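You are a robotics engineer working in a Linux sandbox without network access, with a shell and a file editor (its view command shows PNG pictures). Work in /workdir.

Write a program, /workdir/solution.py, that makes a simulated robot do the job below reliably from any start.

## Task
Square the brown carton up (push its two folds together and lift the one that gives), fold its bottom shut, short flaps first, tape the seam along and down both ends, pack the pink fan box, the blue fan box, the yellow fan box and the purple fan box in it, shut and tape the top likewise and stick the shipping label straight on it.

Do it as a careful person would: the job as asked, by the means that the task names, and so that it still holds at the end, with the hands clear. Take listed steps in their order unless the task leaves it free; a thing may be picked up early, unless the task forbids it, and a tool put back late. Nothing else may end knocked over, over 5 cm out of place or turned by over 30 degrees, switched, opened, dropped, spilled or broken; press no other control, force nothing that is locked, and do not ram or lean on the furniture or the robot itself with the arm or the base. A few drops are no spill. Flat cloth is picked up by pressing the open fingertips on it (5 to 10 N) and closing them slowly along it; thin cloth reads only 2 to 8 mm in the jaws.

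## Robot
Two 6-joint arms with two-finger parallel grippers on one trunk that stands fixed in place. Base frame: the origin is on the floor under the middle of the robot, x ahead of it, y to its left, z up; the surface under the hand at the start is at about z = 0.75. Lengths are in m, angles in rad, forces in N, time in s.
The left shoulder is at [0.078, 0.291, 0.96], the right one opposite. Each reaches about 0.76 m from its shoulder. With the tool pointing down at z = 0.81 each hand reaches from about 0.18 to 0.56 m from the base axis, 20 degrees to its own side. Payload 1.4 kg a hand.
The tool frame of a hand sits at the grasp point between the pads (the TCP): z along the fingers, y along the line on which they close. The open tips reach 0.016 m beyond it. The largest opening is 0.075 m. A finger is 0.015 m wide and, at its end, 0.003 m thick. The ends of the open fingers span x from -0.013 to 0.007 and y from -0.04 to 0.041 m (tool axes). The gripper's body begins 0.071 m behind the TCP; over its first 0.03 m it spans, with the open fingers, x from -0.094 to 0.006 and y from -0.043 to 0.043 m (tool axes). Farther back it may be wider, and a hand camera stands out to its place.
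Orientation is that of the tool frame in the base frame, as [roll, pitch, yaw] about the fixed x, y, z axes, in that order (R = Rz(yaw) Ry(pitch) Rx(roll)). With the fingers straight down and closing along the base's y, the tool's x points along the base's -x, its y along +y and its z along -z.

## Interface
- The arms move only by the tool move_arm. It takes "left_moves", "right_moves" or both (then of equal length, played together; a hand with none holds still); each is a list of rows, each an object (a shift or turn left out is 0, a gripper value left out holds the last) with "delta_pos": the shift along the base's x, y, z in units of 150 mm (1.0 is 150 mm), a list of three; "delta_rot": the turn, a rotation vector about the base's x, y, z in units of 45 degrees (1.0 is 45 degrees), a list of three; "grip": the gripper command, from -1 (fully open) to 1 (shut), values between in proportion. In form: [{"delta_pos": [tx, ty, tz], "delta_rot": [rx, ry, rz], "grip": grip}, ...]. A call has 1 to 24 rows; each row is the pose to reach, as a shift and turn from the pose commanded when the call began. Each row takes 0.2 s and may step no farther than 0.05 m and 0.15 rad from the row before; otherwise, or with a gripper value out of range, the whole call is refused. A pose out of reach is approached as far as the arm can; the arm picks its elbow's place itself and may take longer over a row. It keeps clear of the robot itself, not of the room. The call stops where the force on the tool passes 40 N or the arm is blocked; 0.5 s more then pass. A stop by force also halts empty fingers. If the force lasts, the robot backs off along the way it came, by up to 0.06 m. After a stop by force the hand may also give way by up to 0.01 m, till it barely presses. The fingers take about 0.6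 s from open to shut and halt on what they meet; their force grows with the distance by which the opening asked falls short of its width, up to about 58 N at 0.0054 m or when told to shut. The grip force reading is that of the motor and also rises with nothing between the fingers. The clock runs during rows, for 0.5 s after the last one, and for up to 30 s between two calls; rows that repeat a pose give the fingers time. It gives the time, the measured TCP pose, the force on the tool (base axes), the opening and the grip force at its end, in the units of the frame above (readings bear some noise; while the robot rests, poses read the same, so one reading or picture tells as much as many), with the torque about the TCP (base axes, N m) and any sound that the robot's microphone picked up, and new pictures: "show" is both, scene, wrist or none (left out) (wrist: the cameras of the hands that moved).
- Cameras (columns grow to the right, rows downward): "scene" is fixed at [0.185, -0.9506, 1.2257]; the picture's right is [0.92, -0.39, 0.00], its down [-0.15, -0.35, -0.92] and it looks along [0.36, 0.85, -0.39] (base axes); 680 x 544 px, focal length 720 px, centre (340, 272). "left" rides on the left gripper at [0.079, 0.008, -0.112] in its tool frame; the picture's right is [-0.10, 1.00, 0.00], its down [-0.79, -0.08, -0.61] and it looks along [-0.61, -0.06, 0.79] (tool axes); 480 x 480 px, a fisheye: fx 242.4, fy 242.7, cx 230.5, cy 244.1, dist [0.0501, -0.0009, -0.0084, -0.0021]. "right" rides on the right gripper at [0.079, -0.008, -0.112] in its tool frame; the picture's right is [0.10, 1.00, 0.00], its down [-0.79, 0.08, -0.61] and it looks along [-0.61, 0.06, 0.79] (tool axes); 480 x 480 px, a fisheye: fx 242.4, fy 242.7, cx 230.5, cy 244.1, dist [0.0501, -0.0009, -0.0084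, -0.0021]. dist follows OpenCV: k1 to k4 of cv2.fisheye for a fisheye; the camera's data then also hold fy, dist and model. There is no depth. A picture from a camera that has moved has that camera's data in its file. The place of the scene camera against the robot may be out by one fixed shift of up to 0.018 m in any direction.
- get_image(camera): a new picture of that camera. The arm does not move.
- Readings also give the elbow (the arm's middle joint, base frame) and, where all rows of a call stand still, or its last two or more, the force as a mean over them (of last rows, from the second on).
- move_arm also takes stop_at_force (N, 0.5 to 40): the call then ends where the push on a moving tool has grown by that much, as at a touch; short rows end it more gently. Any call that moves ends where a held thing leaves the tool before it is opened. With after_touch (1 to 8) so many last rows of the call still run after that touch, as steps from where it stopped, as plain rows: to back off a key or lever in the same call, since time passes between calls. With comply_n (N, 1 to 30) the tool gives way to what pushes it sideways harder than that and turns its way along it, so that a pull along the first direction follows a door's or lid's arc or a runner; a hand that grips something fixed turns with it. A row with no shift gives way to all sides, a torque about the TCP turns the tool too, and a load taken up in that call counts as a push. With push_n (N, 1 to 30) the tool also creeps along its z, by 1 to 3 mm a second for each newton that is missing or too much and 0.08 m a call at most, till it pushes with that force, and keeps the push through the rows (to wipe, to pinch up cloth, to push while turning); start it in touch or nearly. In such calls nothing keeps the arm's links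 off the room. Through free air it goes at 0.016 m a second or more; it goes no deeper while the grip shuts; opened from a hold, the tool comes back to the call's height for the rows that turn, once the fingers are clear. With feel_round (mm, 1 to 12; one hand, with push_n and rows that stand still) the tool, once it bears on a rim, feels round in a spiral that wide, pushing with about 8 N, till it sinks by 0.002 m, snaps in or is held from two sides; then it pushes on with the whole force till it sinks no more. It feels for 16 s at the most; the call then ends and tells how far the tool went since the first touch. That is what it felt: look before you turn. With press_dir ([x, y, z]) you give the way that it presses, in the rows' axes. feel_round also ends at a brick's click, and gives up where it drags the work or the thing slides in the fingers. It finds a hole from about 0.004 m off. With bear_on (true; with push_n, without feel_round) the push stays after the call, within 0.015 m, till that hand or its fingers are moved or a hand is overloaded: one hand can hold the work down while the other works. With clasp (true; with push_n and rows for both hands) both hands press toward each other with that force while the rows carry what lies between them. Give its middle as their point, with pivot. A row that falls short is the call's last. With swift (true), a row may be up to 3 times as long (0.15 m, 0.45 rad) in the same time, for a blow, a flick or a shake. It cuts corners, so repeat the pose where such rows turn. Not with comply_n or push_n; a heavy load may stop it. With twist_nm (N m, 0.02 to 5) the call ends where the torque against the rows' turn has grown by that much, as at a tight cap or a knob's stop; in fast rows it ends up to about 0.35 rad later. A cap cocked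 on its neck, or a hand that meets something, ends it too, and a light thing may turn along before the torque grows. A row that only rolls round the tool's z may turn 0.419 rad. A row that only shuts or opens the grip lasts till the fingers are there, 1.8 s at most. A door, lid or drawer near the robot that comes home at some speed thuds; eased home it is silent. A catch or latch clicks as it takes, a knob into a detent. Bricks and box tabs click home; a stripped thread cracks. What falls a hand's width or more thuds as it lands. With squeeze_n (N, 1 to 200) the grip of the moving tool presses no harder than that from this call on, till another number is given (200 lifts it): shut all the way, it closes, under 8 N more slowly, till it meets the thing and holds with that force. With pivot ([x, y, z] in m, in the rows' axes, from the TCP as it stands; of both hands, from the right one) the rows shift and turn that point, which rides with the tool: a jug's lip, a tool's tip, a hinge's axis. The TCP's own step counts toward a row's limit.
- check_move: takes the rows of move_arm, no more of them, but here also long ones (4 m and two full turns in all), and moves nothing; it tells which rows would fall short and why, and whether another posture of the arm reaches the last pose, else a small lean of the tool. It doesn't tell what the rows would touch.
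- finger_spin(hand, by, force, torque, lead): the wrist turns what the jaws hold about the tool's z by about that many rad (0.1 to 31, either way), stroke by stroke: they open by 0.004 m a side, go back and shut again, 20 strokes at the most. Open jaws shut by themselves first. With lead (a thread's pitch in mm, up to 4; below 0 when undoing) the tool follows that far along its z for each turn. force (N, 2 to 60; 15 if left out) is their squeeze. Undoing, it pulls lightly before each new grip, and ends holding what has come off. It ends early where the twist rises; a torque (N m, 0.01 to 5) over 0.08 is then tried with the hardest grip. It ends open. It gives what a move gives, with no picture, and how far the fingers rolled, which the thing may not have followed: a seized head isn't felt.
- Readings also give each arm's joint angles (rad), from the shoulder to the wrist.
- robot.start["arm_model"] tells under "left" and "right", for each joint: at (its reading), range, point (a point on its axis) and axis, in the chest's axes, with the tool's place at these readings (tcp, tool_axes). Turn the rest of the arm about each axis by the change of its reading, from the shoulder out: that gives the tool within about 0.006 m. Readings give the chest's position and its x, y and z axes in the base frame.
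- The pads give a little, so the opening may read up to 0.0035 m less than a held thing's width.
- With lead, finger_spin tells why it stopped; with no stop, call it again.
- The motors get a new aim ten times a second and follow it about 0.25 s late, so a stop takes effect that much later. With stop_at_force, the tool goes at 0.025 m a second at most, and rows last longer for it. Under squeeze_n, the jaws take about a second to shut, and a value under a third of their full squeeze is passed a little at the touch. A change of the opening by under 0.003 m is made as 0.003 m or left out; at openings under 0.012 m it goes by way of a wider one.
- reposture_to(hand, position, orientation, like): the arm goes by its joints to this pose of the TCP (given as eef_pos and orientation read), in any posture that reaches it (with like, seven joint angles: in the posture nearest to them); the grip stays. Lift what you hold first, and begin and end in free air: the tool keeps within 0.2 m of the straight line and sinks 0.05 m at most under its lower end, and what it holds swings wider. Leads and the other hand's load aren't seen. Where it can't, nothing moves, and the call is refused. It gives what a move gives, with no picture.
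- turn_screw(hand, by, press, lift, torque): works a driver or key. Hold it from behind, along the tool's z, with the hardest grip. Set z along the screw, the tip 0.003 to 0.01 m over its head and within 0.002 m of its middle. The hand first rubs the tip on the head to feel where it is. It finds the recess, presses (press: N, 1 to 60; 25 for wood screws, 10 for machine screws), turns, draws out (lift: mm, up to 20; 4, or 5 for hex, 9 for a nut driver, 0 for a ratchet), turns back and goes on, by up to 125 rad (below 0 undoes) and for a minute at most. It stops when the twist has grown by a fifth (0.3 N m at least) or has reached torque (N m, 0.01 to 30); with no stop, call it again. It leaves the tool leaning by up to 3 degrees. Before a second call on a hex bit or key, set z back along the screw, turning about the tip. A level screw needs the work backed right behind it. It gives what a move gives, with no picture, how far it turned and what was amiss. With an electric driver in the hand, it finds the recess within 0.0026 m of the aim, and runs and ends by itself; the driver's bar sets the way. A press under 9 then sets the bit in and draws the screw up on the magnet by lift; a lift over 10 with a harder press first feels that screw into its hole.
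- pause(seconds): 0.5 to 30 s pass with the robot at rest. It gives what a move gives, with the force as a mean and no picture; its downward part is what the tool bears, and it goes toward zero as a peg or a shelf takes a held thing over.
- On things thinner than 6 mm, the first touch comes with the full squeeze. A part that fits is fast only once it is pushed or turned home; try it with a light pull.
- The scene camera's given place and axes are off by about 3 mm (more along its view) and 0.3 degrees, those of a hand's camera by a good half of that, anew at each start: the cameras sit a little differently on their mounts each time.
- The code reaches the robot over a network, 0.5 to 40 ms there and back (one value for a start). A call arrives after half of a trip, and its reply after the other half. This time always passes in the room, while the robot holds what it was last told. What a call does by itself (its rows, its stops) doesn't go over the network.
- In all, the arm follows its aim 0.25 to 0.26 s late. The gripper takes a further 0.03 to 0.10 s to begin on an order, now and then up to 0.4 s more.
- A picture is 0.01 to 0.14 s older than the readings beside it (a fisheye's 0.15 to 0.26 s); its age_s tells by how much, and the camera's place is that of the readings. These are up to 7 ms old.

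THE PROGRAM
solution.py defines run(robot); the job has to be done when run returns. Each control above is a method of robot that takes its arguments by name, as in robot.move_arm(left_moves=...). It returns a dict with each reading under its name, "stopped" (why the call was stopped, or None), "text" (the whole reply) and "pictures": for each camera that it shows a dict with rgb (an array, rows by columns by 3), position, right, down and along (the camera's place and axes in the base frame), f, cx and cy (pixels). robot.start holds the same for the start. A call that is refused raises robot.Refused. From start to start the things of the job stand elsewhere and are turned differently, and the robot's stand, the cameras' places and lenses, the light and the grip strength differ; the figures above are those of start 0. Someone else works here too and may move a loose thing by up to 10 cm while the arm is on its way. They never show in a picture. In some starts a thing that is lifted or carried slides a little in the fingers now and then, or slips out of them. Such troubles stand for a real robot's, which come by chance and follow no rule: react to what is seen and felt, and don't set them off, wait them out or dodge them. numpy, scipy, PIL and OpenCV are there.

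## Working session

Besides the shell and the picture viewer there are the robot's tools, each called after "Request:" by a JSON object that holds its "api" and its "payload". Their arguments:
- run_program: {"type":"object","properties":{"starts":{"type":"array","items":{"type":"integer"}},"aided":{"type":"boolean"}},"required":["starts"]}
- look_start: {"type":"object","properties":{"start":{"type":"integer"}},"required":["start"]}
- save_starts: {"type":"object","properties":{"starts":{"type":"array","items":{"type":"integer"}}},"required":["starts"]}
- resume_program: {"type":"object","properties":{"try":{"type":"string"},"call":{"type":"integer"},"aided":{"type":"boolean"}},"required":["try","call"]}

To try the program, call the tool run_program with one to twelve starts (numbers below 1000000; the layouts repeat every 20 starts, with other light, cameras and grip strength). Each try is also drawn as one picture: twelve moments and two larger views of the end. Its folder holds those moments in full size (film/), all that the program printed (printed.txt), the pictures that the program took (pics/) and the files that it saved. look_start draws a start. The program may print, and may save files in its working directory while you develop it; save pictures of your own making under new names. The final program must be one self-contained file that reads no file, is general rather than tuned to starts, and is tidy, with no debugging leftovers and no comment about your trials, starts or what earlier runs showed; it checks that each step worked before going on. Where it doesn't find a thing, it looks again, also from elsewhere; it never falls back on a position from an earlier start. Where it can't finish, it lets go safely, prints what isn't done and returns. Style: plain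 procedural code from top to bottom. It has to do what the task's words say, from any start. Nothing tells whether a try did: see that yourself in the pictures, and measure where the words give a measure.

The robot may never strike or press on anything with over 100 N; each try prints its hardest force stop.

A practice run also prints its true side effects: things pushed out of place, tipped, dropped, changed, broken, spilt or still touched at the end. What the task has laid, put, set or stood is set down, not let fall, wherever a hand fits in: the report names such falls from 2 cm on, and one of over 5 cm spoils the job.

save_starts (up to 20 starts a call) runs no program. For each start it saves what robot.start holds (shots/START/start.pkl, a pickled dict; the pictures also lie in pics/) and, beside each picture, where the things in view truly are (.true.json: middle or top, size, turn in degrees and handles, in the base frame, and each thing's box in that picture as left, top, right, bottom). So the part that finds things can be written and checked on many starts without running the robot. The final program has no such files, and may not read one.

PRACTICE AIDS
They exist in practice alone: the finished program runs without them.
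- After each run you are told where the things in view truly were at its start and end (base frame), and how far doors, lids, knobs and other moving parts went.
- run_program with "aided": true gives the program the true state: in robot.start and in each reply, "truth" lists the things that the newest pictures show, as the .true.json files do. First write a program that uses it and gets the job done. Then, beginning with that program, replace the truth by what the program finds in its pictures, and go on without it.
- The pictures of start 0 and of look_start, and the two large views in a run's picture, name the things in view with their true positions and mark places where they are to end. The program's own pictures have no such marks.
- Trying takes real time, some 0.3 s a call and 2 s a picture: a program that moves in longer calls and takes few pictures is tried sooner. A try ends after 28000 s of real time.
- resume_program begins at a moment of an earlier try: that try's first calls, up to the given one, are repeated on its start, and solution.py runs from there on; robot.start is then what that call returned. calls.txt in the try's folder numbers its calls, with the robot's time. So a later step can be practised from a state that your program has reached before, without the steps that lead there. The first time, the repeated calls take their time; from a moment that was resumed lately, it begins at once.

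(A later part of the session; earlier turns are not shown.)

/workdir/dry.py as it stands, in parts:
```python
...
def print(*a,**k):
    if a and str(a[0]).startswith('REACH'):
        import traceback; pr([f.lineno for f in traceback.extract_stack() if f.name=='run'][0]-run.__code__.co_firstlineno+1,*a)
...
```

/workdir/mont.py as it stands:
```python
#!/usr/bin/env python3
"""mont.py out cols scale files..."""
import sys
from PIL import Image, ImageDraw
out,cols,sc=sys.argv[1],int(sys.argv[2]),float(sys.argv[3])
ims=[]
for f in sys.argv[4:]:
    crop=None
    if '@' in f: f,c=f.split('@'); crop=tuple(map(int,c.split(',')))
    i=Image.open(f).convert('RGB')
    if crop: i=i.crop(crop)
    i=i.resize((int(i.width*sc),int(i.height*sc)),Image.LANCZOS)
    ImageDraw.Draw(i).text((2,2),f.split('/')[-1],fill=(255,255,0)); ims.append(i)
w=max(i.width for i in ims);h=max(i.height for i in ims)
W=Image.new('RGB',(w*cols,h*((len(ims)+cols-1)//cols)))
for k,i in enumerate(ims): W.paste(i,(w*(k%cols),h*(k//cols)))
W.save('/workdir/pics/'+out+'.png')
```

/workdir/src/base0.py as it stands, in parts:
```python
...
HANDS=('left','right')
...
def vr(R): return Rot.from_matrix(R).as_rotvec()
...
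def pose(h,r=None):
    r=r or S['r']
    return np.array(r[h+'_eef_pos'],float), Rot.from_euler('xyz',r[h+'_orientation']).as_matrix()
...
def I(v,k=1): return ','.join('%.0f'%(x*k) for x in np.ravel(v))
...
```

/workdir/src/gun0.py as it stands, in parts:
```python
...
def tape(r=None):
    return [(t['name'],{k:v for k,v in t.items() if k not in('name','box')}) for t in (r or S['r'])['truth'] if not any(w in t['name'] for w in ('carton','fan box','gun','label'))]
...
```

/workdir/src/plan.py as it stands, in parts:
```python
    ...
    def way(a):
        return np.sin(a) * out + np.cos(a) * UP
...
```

View /workdir/pics/a.png

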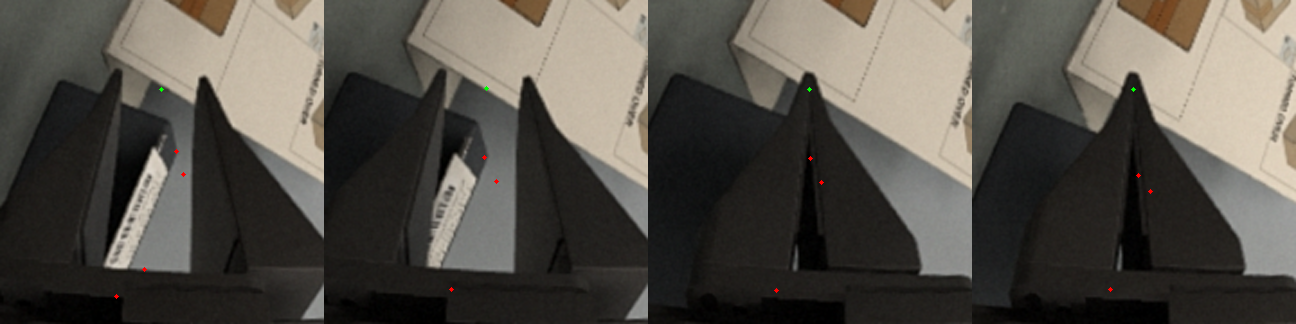

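```bash
cd /workdir; cat runs/034_start7/printed.txt | cut -c1-150 | head -3; python3 - <<'EOF'
import pickle,glob
for f in ('base0','kin','cam0','plan','gun0'): exec(open(f'/workdir/src/{f}.py').read())
L=pickle.load(open('runs/034_start7/log.pkl','rb'))
for i,r in enumerate(L[:9]):
    print(i+1,r['t'],[(I(pose(h,r)[0]-r['cmd'][h][0],1000),I(vr(pose(h,r)[1]@r['cmd'][h][1].T),57.3)) for h in HANDS],[l[:140] for l in r['text'].split('\n') if not l.startswith(('left_','right_','chest','t:','taken','left joints','right joints'))])
EOF
```

```text
in {'centre': [0.702, -0.299, 0.825], 'yaw': -86.0, 'tilt': 0, 'foot_top_z': [0.824, 0.826]} F [-1.4, 0.5, 0.0] 0.026 None
shut {'centre': [0.702, -0.299, 0.825], 'yaw': -86.0, 'tilt': 0, 'foot_top_z': [0.824, 0.826]} F [-0.2, 0.2, 0.2] 0.0 None
pull {'centre': [0.702, -0.299, 0.825], 'yaw': -86.0, 'tilt': 0, 'foot_top_z': [0.824, 0.826]} F [2.7, -0.1, -1.3] 0.0 None
1 379.9 [('-7,6,-16', '-1,3,-0'), ('-47,72,-30', '-14,1,-0')] []
2 385.7 [('-7,6,-16', '-1,3,-0'), ('-41,73,-44', '-12,9,3')] []
3 391.1 [('-7,6,-16', '-1,3,-0'), ('-50,72,-13', '-2,3,10')] []
4 392.0 [('-7,6,-16', '-1,3,-0'), ('-49,72,-13', '-2,2,10')] []
5 393.5 [('-7,6,-16', '-1,3,-0'), ('-44,74,3', '0,0,10')] []
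6 395.4 [('-7,6,-16', '-1,3,-0'), ('-44,74,3', '0,0,10')] []
7 396.4 [('-7,6,-16', '-1,3,-0'), ('-40,77,-2', '1,-1,10')] []
8 400.2 [('-7,6,-16', '-1,3,-0'), ('-41,74,1', '-8,-3,4')] []
9 401.7 [('-7,6,-16', '-1,3,-0'), ('-41,75,3', '-8,-4,4')] []
```

```bash
cd /workdir
./mont.py a 8 0.33 $(for s in 0 1 2 3 5 6 8 9 10 11 12 13 14 15 16 17 18 19; do ls shots/$s/pics/*left.png; done; for s in 3 9 12 13 16 19; do ls shots/$s/pics/*right.png; done)
```

```text
(no output)
```

View /workdir/pics/a.png

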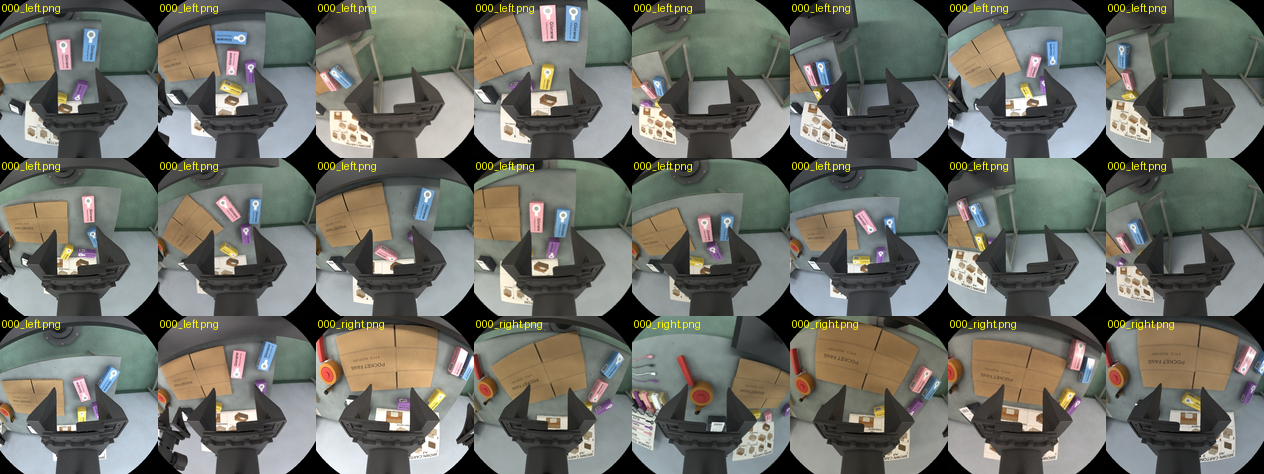

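```bash
cd /workdir; ls; cat mk.sh; ls runs | tail -8; ls exp src cal
```

```text
cal
dry.py
exp
last.py
lay.py
lg.py
mk.sh
mont.py
pics
runs
shots
solution.py
src
start0
t1.py
t2.py
t3.py
t4.py
t5.py
t6.py
t_kin.py
#!/bin/bash
cd /workdir; cat src/base0.py src/kin.py src/cam0.py src/plan.py "$@" > solution.py
030_start7
031_start7
032_start7
033_start7
034_start7
035_start1
035_start4
035_start7
cal:
035_start1.pkl
035_start1_e.pkl
035_start4.pkl
035_start4_e.pkl
035_start7.pkl
035_start7_e.pkl
ba.py
fit.py
match.py

exp:
e1.py
e10.py
e11.py
e12.py
e13.py
e14.py
e15.py
e16.py
e17.py
e18.py
e19.py
e2.py
e20.py
e21.py
e22.py
e3.py
e4.py
e5.py
e6.py
e7.py
e8.py
e9.py

src:
base0.py
cam0.py
gun0.py
kin.py
plan.py
shape.py
```

```bash
cd /workdir; cat src/base0.py src/kin.py src/cam0.py src/plan.py src/gun0.py
```

```text
import numpy as np, cv2, pickle, os, time
from scipy.spatial.transform import Rotation as Rot
np.set_printoptions(precision=4, suppress=True, linewidth=200)
HANDS=('left','right')
S={}
def rv(v): return Rot.from_rotvec(np.asarray(v,float)).as_matrix()
def vr(R): return Rot.from_matrix(R).as_rotvec()
def unit(v):
    v=np.asarray(v,float); return v/np.linalg.norm(v)
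def Rx(d): return rv([np.radians(d),0,0])
def Ry(d): return rv([0,np.radians(d),0])
def Rz(d): return rv([0,0,np.radians(d)])
DOWN=np.diag([-1.,1,-1])
def frame(z,y):
    z=unit(z); y=np.asarray(y,float); y=unit(y-z*(y@z)); return np.column_stack([np.cross(y,z),y,z])
def pose(h,r=None):
    r=r or S['r']
    return np.array(r[h+'_eef_pos'],float), Rot.from_euler('xyz',r[h+'_orientation']).as_matrix()
def init(robot):
    S['robot']=robot; S['r']=robot.start; S['cmd']={h:pose(h) for h in HANDS}; S['log']=[]; S['load']={h:None for h in HANDS}
def note(r):
    if 'left_eef_pos' in r: S['r']=r
    S['log'].append(r); return r
def dump():
    pickle.dump(S['log'],open('log.pkl','wb'))
def interp(a,b,s):
    return a[0]+(b[0]-a[0])*s, rv(vr(b[1]@a[1].T)*s)@a[1]
def play(paths,grip=None,show=None,**kw):
    grip=grip or {}
    n=len(next(iter(paths.values())))
    for h,P in paths.items():
        m=[margin(h,*x) for x in P]
        if min(m)<0.01: print('REACH',h,int(np.argmin(m)),len(m),joints_for(h,*P[int(np.argmin(m))]))
    for i in range(0,n,24):
        a={}
        for h,P in paths.items():
            p0,R0=S['cmd'][h]; rows=[]
            for p,R in P[i:i+24]:
                row={'delta_pos':((p-p0)/.15).tolist(),'delta_rot':(vr(R@R0.T)/(np.pi/4)).tolist()}
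                if h in grip: row['grip']=float(grip[h])
                rows.append(row)
            a[h+'_moves']=rows
        if show and i+24>=n: a['show']=show
        r=note(S['robot'].move_arm(**a,**kw))
        for h,P in paths.items():
            S['cmd'][h]=pose(h) if r['stopped'] else P[i:i+24][-1]
        if r['stopped']: S['cmd']={h:pose(h) for h in HANDS}
        r['cmd']=dict(S['cmd'])
        for l in r.get('text','').split('\n'):
            if 'out of reach' in l or 'leant' in l: print('!!',len(S['log']),l[:12],l[-70:])
        if r['stopped']:
            print('STOP',r['stopped']); break
    return r
def go(left=None,right=None,step=.04,turn=.13,hold=0,**kw):
    T={h:t for h,t in (('left',left),('right',right)) if t is not None}
    T={h:(t if isinstance(t,list) else [t]) for h,t in T.items()}
    cur={h:S['cmd'][h] for h in T}; paths={h:[] for h in T}
    for k in range(len(next(iter(T.values())))):
        nx={h:(cur[h][0] if T[h][k][0] is None else np.array(T[h][k][0],float),cur[h][1] if T[h][k][1] is None else T[h][k][1]) for h in T}
        n=max(1,int(np.ceil(max(max(np.linalg.norm(nx[h][0]-cur[h][0])/step,np.linalg.norm(vr(nx[h][1]@cur[h][1].T))/turn) for h in T))))
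        for h in T: paths[h]+=[interp(cur[h],nx[h],(i+1)/n) for i in range(n)]
        cur=nx
    for h in T: paths[h]+=[cur[h]]*hold
    return play(paths,**kw)
def st(tag='',hs=HANDS):
    r=S['r']
    for h in hs:
        p,R=pose(h); c=S['cmd'][h]
        print(tag,'t=%.1f'%r['t'],h[0],'p',p,'err',((p-c[0])*1000).round(1),np.degrees(vr(R@c[1].T)).round(1),'F',r[h+'_force'],'w',r[h+'_gripper_width'],r[h+'_gripper_force'])
def pic(c): return note(S['robot'].get_image(camera=c))
def tr(r=None,tag=''):
    r=r or pic('scene')
    T={t['name']:t for t in r.get('truth',[])}
    c=T.get('brown carton',{})
    print(tag,'C',c.get('centre'),c.get('yaw'),c.get('tilt'),' '.join('%s=%s'%(''.join(w[:2] for w in n.split()[2:]),t['now']) for n,t in sorted(T.items()) if 'now' in t))
    return T

def tip(p,R): return (np.asarray(p,float)-R@[-.001,0,.016],R)
def tips(): return np.array([ (pose(h)[0]+pose(h)[1]@[0,0,.016]) for h in HANDS]).ravel()
def variant(): return int(os.getcwd().split('start')[-1].split('_')[0])//20
def tt(tag=''): return tr(S['r'],tag)
def cframe(c,yaw):
    R=Rz(yaw+90); o=np.array([c[0],c[1],.75])
    return (lambda *p: o+R@np.array(p,float)), R
def ang(n,r=None):
    for t in (r or S['r'])['truth']:
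        if t['name']=='brown carton '+n: return t['now']
def resume(robot,run):
    init(robot); S['cmd']=[r['cmd'] for r in pickle.load(open(f'/workdir/runs/{run}/log.pkl','rb')) if 'cmd' in r and r['t']<robot.start['t']+.15][-1]
def resume_old(robot,run):
    init(robot)
    for r in pickle.load(open(f'/workdir/runs/{run}/log.pkl','rb')):
        if 'cmd' in r and abs(r['t']-robot.start['t'])<.15: S['cmd']=r['cmd']; return
    print('NO CMD')
def cnow(r=None):
    c=[t for t in (r or S['r'])['truth'] if t['name']=='brown carton'][0]
    return cframe(c['centre'],c['yaw'])
def gunT(r=None):
    for t in (r or S['r'])['truth']:
        if t['name']=='red tape gun': return {k:t[k] for k in ('centre','yaw','tilt','handles','foot_top_z')}
def others(r=None):
    return [t for t in (r or S['r'])['truth'] if 'tape' in t['name'] and 'gun' not in t['name']]
def Gf(al,az):
    X=Rz(az)@Ry(al)@[1,0,0]; Y=Rz(az)@Ry(al)@[0,0,1]; return np.column_stack([X,Y,np.cross(X,Y)])
def gin(tag=''):
    g=gunT(); p,R=pose('right')
    if not g: print(tag,'gun unseen'); return
    d=R.T@(np.array(g['centre'])-g['handles'][0]); print(tag,'beta %.0f'%np.degrees(np.arctan2(-d[0],d[2])),'h',R.T@(g['handles'][0]-p),g['foot_top_z'],g['tilt'],'F',S['r']['right_force'],S['r']['right_moment'],S['r']['right_gripper_width'],S['r'].get('heard',''))
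def TT(r=None): return {t['name'].replace('brown carton ',''):t for t in (r or S['r']).get('truth',[])}
def cpose(r=None):
    """carton centre and axes (x toward top flaps, y left, z toward back wall) from truth"""
    T=TT(r); ax=None
    for n in ('left wall','right wall','back wall'):
        if n in T: ax=-np.array(T[n]['axis'])
    if ax is None or 'left wall' not in T or 'right wall' not in T: return None
    l,rr=np.array(T['left wall']['centre']),np.array(T['right wall']['centre']); y=unit(l-rr); x=unit(ax-y*(ax@y))
    return (l+rr)/2,np.column_stack([x,y,np.cross(x,y)])
def I(v,k=1): return ','.join('%.0f'%(x*k) for x in np.ravel(v))
def cp(tag=''):
    c=cpose(); T=TT()
    print(tag,'#%d'%len(S['log']),*( (I(c[0],1000),I(Rot.from_matrix(c[1]).as_euler('yxz',degrees=True))) if c else ('unseen',)),' '.join('%s%.0f'%(''.join(w[0] for w in n.split()[:2]),t['now']) for n,t in sorted(T.items()) if 'now' in t and abs(t['now'])>3.5 and n not in ('back wall','right wall')),'F',I(S['r']['left_force']),I(S['r']['right_force']),S['r'].get('heard',''))
def cstand():
    cc,CC=cpose(); yaw=np.degrees(np.arctan2(-CC[0,1],CC[1,1])); return np.array([cc[0],cc[1],0]),Rz(yaw)
# ---- arm kinematics: yaw, three parallel pitch joints, wrist swing, roll ----
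SHOULDER = {'left': np.array([0.06, 0.3, 0.96]), 'right': np.array([0.06, -0.3, 0.96])}
UPPER, FORE, WRIST, HAND = 0.264, 0.2523, 0.0739, np.array([0.0442, 0.0, 0.1665])
FORE_BEND = 0.2402
LOW = np.array([-2.5, -1.53589, 0.03491, -1.53589, -1.53589, -2.05949])
HIGH = np.array([2.5, 2.05949, 3.05433, 1.53589, 1.53589, 2.05949])


def joints_for(hand, p, R):
    """Joint angles for a tool pose, and how far (m) the wrist lies beyond the stretched arm."""
    w = np.asarray(p) - R @ HAND - SHOULDER[hand]
    yaw = np.arctan2(w[1], w[0])
    c, s = np.cos(yaw), np.sin(yaw)
    L = np.array([[c, s, 0], [-s, c, 0], [0, 0, 1]]) @ R
    swing = np.arcsin(np.clip(L[1, 2], -1, 1))
    dip = np.arctan2(-L[2, 2], L[0, 2])
    roll = np.arctan2(L[1, 0], L[1, 1])
    r = np.hypot(w[0], w[1]) - 0.02 - WRIST * np.cos(dip)
    z = w[2] + WRIST * np.sin(dip)
    d = np.hypot(r, z)
    a = np.arccos(np.clip((UPPER ** 2 + d * d - FORE ** 2) / (2 * UPPER * d), -1, 1))
    b = np.arccos(np.clip((UPPER ** 2 + FORE ** 2 - d * d) / (2 * UPPER * FORE), -1, 1))
    lift = np.pi / 2 - np.arctan2(z, r) - a
    elbow = np.pi - b + FORE_BEND
    return np.array([yaw, lift, elbow, dip + np.pi / 2 - lift - elbow, swing, roll]), d - UPPER - FORE


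def margin(hand, p, R):
    """Room (rad) left to the nearest joint limit; below zero the pose is out of reach."""
    q, over = joints_for(hand, p, R)
    return min((q - LOW).min(), (HIGH - q).min(), -over * 10)


def tool_at(hand, q):
    """Tool pose for joint angles, and the Jacobian (rows: shift, turn)."""
    yaw, lift, elbow, pitch, swing, roll = q
    out, side, up = np.array([np.cos(yaw), np.sin(yaw), 0]), np.array([-np.sin(yaw), np.cos(yaw), 0]), np.array([0, 0, 1.])
    a2, a3 = lift + elbow - FORE_BEND, lift + elbow + pitch
    p1 = SHOULDER[hand] + 0.02 * out
    p2 = p1 + UPPER * (np.sin(lift) * out + np.cos(lift) * up)
    p3 = p2 + FORE * (np.sin(a2) * out + np.cos(a2) * up)
    ahead = np.sin(a3) * out + np.cos(a3) * up
    w = p3 + WRIST * ahead
    x0 = np.cross(side, ahead)
    z = np.cos(swing) * ahead + np.sin(swing) * side
    y0 = np.cross(z, x0)
    R = np.column_stack([np.cos(roll) * x0 + np.sin(roll) * y0, np.cos(roll) * y0 - np.sin(roll) * x0, z])
    p = w + R @ HAND
    axes = [(up, SHOULDER[hand]), (side, p1), (side, p2), (side, p3), (-x0, w), (z, w)]
    return p, R, np.array([np.r_[np.cross(a, p - o), a] for a, o in axes]).T


STIFFNESS = np.array([80., 80, 80, 10, 10, 10])


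def pressing(hand, target, force, at=None):
    """The pose to command so that the soft arm stands at target while it exerts force at a point."""
    q = joints_for(hand, *target)[0]
    p, R, J = tool_at(hand, q)
    lever = R @ [0, 0, .016] if at is None else np.asarray(at) - p
    return tool_at(hand, q + J.T @ np.r_[force, np.cross(lever, force)] / STIFFNESS)[:2]
def cam_axes(c): return np.column_stack([c['right'],c['down'],c['along']])
def proj(c,P):
    Q=(np.asarray(P,float)-c['position'])@cam_axes(c)
    if c.get('model')=='fisheye':
        r=np.hypot(Q[...,0],Q[...,1])+1e-12; t=np.arctan2(r,Q[...,2]); k=c['dist']; t2=t*t
        s=t*(1+t2*(k[0]+t2*(k[1]+t2*(k[2]+t2*k[3]))))/r
    else: s=1/np.maximum(Q[...,2],1e-6)
    return np.stack([c['cx']+c['f']*s*Q[...,0],c['cy']+c.get('fy',c['f'])*s*Q[...,1]],-1)
def ray(c,uv):
    uv=np.asarray(uv,float); x=(uv[...,0]-c['cx'])/c['f']; y=(uv[...,1]-c['cy'])/c.get('fy',c['f'])
    if c.get('model')=='fisheye':
        d=np.hypot(x,y)+1e-12; t=d.copy(); k=c['dist']
        for _ in range(8): t2=t*t; t=d/(1+t2*(k[0]+t2*(k[1]+t2*(k[2]+t2*k[3]))))
        Q=np.stack([np.sin(t)*x/d,np.sin(t)*y/d,np.cos(t)],-1)
    else:
        Q=np.stack([x,y,np.ones_like(x)],-1); Q/=np.linalg.norm(Q,axis=-1,keepdims=True)
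    return Q@cam_axes(c).T
def onz(c,uv,z):
    d=ray(c,uv); return c['position']+d*((z-c['position'][2])/d[...,2])[...,None]
def rect(c,o,ex,ey,w,h,res):
    u,v=np.meshgrid(np.arange(w),np.arange(h)); P=np.asarray(o)+u[...,None]*res*np.asarray(ex)+v[...,None]*res*np.asarray(ey)
    m=proj(c,P).astype(np.float32); return cv2.remap(c['rgb'],m[...,0],m[...,1],cv2.INTER_CUBIC)
def save(n,im): cv2.imwrite('/workdir/pics/'+n+'.png',im[...,::-1])
# ---- clearance: the arms are sets of balls, everything else is a set of blocks ----
FINGER = np.array([(x, t / 2, z, t / 2 + .001)
                   for z, x0, t in ((.013, -.01, .004), (0, -.01, .008), (-.015, -.014, .011),
                                    (-.03, -.022, .015), (-.045, -.04, .019), (-.062, -.083, .022))
                   for x in np.linspace(x0, .007 - t / 2, 2 + int(-x0 / .025))])
BODY = np.array([(x, y, -.082, .012) for x in (-.07, -.044, -.018) for y in (-.032, .032)]
                + [(-.044, 0, z, .031) for z in (-.105, -.135, -.1665)]
                + [(x, 0, -.118, .01) for x in (0, .025, .05)] + [(.088, 0, -.122, .022)])
UP = np.array([0, 0, 1.])


def arm_shape(hand, q, opening, load=None):
    """Balls (x, y, z, radius) of the load, fingers, hand, forearm and upper arm for each row of joint angles."""
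    yaw, lift, elbow, pitch, swing, roll = np.atleast_2d(q).T[:, :, None]
    out = np.cos(yaw) * [1, 0, 0] + np.sin(yaw) * [0, 1, 0]
    side = np.cross(UP, out)

    def way(a):
        return np.sin(a) * out + np.cos(a) * UP
    p1 = SHOULDER[hand] + .02 * out
    p3 = p1 + UPPER * way(lift) + FORE * way(lift + elbow - FORE_BEND)
    ahead = way(lift + elbow + pitch)
    x0 = np.cross(side, ahead)
    z = np.cos(swing) * ahead + np.sin(swing) * side
    x = np.cos(roll) * x0 + np.sin(roll) * np.cross(z, x0)
    own = np.vstack([np.zeros((0, 4)) if load is None else load]
                    + [(FINGER + [0, opening / 2, 0, 0]) * [1, s, 1, 1] for s in (-1, 1)] + [BODY])
    wrist = p3 + WRIST * ahead
    links = [wrist - .05 * x0, wrist - .04 * ahead - .02 * x0, p3]
    links += [p3 - s * way(lift + elbow) for s in np.linspace(.045, .245, 6)]
    links += [p1 + s * way(lift) for s in np.linspace(UPPER, 0, 7)] + [p1 - .02 * out - .05 * UP]
    at = np.concatenate([wrist[:, None] + (own[:, :3] + HAND) @ np.stack([x, np.cross(z, x), z], 1), np.stack(links, 1)], 1)
    radius = np.r_[own[:, 3], .033, .03, .037, [.033] * 6, [.038] * 7, .045]
    return np.concatenate([at, np.broadcast_to(radius[:, None], at.shape[:2] + (1,))], 2)


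def block(centre, R, size):
    return np.asarray(centre, float), R, np.asarray(size) / 2


FIXED = [block([0, 0, .835], np.eye(3), [.33, .86, .07]), block([-.04, 0, 1.2], np.eye(3), [.08, .08, .8]),
         block([.6, 0, .7], np.eye(3), [1, 3, .1])]


def gap_to_blocks(balls, blocks):
    gap = np.full(balls.shape[:-2], 1.)
    for centre, R, half in blocks:
        d = np.abs((balls[..., :3] - centre) @ R) - half
        gap = np.minimum(gap, (np.linalg.norm(np.maximum(d, 0), axis=-1) + np.minimum(d.max(-1), 0) - balls[..., 3]).min(-1))
    return gap


def gap_between(a, b):
    d = (a[..., :3] ** 2).sum(-1)[..., :, None] + (b[..., :3] ** 2).sum(-1)[..., None, :] - 2 * a[..., :3] @ np.swapaxes(b[..., :3], -1, -2)
    return (np.sqrt(np.maximum(d, 0)) - a[..., :, None, 3] - b[..., None, :, 3]).min((-1, -2))


def other(hand):
    return 'left' if hand == 'right' else 'right'


def shape_now(hand):
    return arm_shape(hand, joints_for(hand, *pose(hand))[0], S['r'][hand + '_gripper_width'], S['load'][hand])


def clearance(hand, q, blocks, opening=None, neighbour=None):
    """Smallest gap between the arm and the blocks, the robot's own parts and the other arm."""
    balls = arm_shape(hand, q, S['r'][hand + '_gripper_width'] if opening is None else opening, S['load'][hand])
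    neighbour = shape_now(other(hand)) if neighbour is None else neighbour
    return np.min([gap_to_blocks(balls[:, :-2], FIXED + blocks), gap_between(balls, neighbour),
                   gap_between(balls[:, :-17], balls[:, -8:]), gap_between(balls[:, :-24], balls[:, -14:-8]) + .01,
                   gap_between(balls[:, -18:-17], balls[:, -14:-8]) + .015], axis=0)


SWEEP = np.array([.4, .4, .35, .25, .2, .12])


def route(hand, goal, blocks, opening=None, room=.02):
    """A clear way from the commanded pose to goal, as rows of joint angles; None if there is none."""
    ends = np.array([joints_for(hand, *S['cmd'][hand])[0], joints_for(hand, *goal)[0]])
    neighbour = shape_now(other(hand))
    at_ends = clearance(hand, ends, blocks, opening, neighbour)

    def line(a, b):
        return np.linspace(a, b, int(np.linalg.norm((b - a) * SWEEP) / .015) + 2)

    def clear(a, b):
        q = line(a, b)
        away = np.linalg.norm((q[:, None] - ends) * SWEEP, axis=2)
        need = np.minimum(room, (at_ends + .15 * away).min(1) - .004)
        return (clearance(hand, q, blocks, opening, neighbour) > need).all()
    if clear(*ends):
        return line(*ends)
    chance = np.random.default_rng(0)
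    trees, found = [[[ends[0]]], [[ends[1]]]], []
    for n in range(1500):
        mine, theirs = trees[n % 2], trees[1 - n % 2]
        way = mine[int(len(mine) * chance.random() ** 2)]
        q = way[-1] + (ends[1 - n % 2] - way[-1]) * chance.random() * .5 + chance.normal(0, chance.choice([.02, .05, .09]), 6) / SWEEP
        q = np.clip(q, LOW + [0, 0, .5, .05, .15, .05], HIGH - [0, 0, .1, .05, .15, .05])
        if clear(way[-1], q):
            mine.append(way + [q])
            for rest in sorted(theirs, key=lambda w: np.linalg.norm((w[-1] - q) * SWEEP))[:3]:
                if clear(q, rest[-1]):
                    found.append((mine[-1] + rest[::-1])[::1 - 2 * (n % 2)])
        if len(found) > 12:
            break
    if not found:
        return None
    best = min(found, key=lambda w: np.linalg.norm(np.diff(w, axis=0) * SWEEP, axis=1).sum())
    return np.vstack([line(a, b)[1:] for a, b in zip(best, best[1:])])


def travel(hand, goal, blocks, step=.04, **options):
    """Moves a hand through free air to goal."""
    grip = options.get('grip', {}).get(hand)
    opening = max(S['r'][hand + '_gripper_width'], 0 if grip is None else (1 - grip) * .0375)
    q = route(hand, goal, blocks, opening)
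    if q is None or margin(hand, *goal) < 0:
        raise RuntimeError('no way for the %s hand %s %s' % (hand, joints_for(hand, *goal), clearance(hand, joints_for(hand, *goal)[0], blocks)))
    fine = [tool_at(hand, a + (b - a) * s)[:2] for a, b in zip(q, q[1:]) for s in (0, .33, .67)] + [goal]
    rows, last = [], S['cmd'][hand]
    for now, then in zip(fine, fine[1:]):
        if np.linalg.norm(then[0] - last[0]) > step or np.linalg.norm(vr(then[1] @ last[1].T)) > step * 3.5:
            rows.append(now)
            last = now
    return play({hand: rows + [goal]}, **options)


def standing_blocks(c, C, hinge, near=0, far=0, short=0):
    """The standing carton with its upper flaps folded in by these angles."""
    c = np.array([c[0], c[1], 0])
    blocks = [block(c + [0, 0, (hinge + .75) / 2], C, [.177, .247, hinge - .75])]
    for turn, half, width, angle in ((180, .087, .244, near), (0, .087, .244, far), (90, .122, .165, short), (-90, .122, .165, short)):
        Q = C @ Rz(turn)
        blocks.append(block(c + Q @ ([half, 0, hinge] + Ry(-angle) @ [0, 0, .043]), Q @ Ry(-angle), [.004, width, .086]))
    return blocks
GUN=np.array([(0,0,z,.0125) for z in (-.017,0,.017)]+[(-.105+.026*np.cos(a),.059+.026*np.sin(a),0,.031) for a in np.arange(6)*1.047]+[(x,.034,0,.018) for x in np.linspace(-.285,-.18,5)]+[(-.035,.01,0,.028)])
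def gun_load(pg,Rg): return np.c_[(GUN[:,:3]-pg)@Rg,GUN[:,3]]
def gun_blocks(o,G): return [block(o+G@[-.105,.059,0],G,[.1,.1,.058]),block(o+G@[-.03,.01,0],G,[.085,.045,.058]),block(o+G@[-.235,.034,0],G,[.13,.022,.034])]
def tape(r=None):
    return [(t['name'],{k:v for k,v in t.items() if k not in('name','box')}) for t in (r or S['r'])['truth'] if not any(w in t['name'] for w in ('carton','fan box','gun','label'))]
CAM={'left':(np.array([.079,.008,-.112]),unit([-.61,-.06,.79])),'right':(np.array([.079,-.008,-.112]),unit([-.61,.06,.79]))}
def look_pose(hand,at,target,blocks,cone=35,n=3000):
    rng=np.random.default_rng(0); best=None; d=unit(np.array(target)-at)
    for R in Rot.random(n*8,random_state=0).as_matrix():
        if (R@unit([-.5,0,.86]))@d<np.cos(np.radians(cone)): continue
        p=at-R@CAM[hand][0]; m=margin(hand,p,R)
        if m<.1: continue
        g=clearance(hand,joints_for(hand,p,R)[0],blocks)[0]
        s=min(g,.08)*10+min(m,.3)
        if best is None or s>best[0]: best=(s,p,R,g,m)
    print("REACH look",best[3:]); return best[1],best[2]
```

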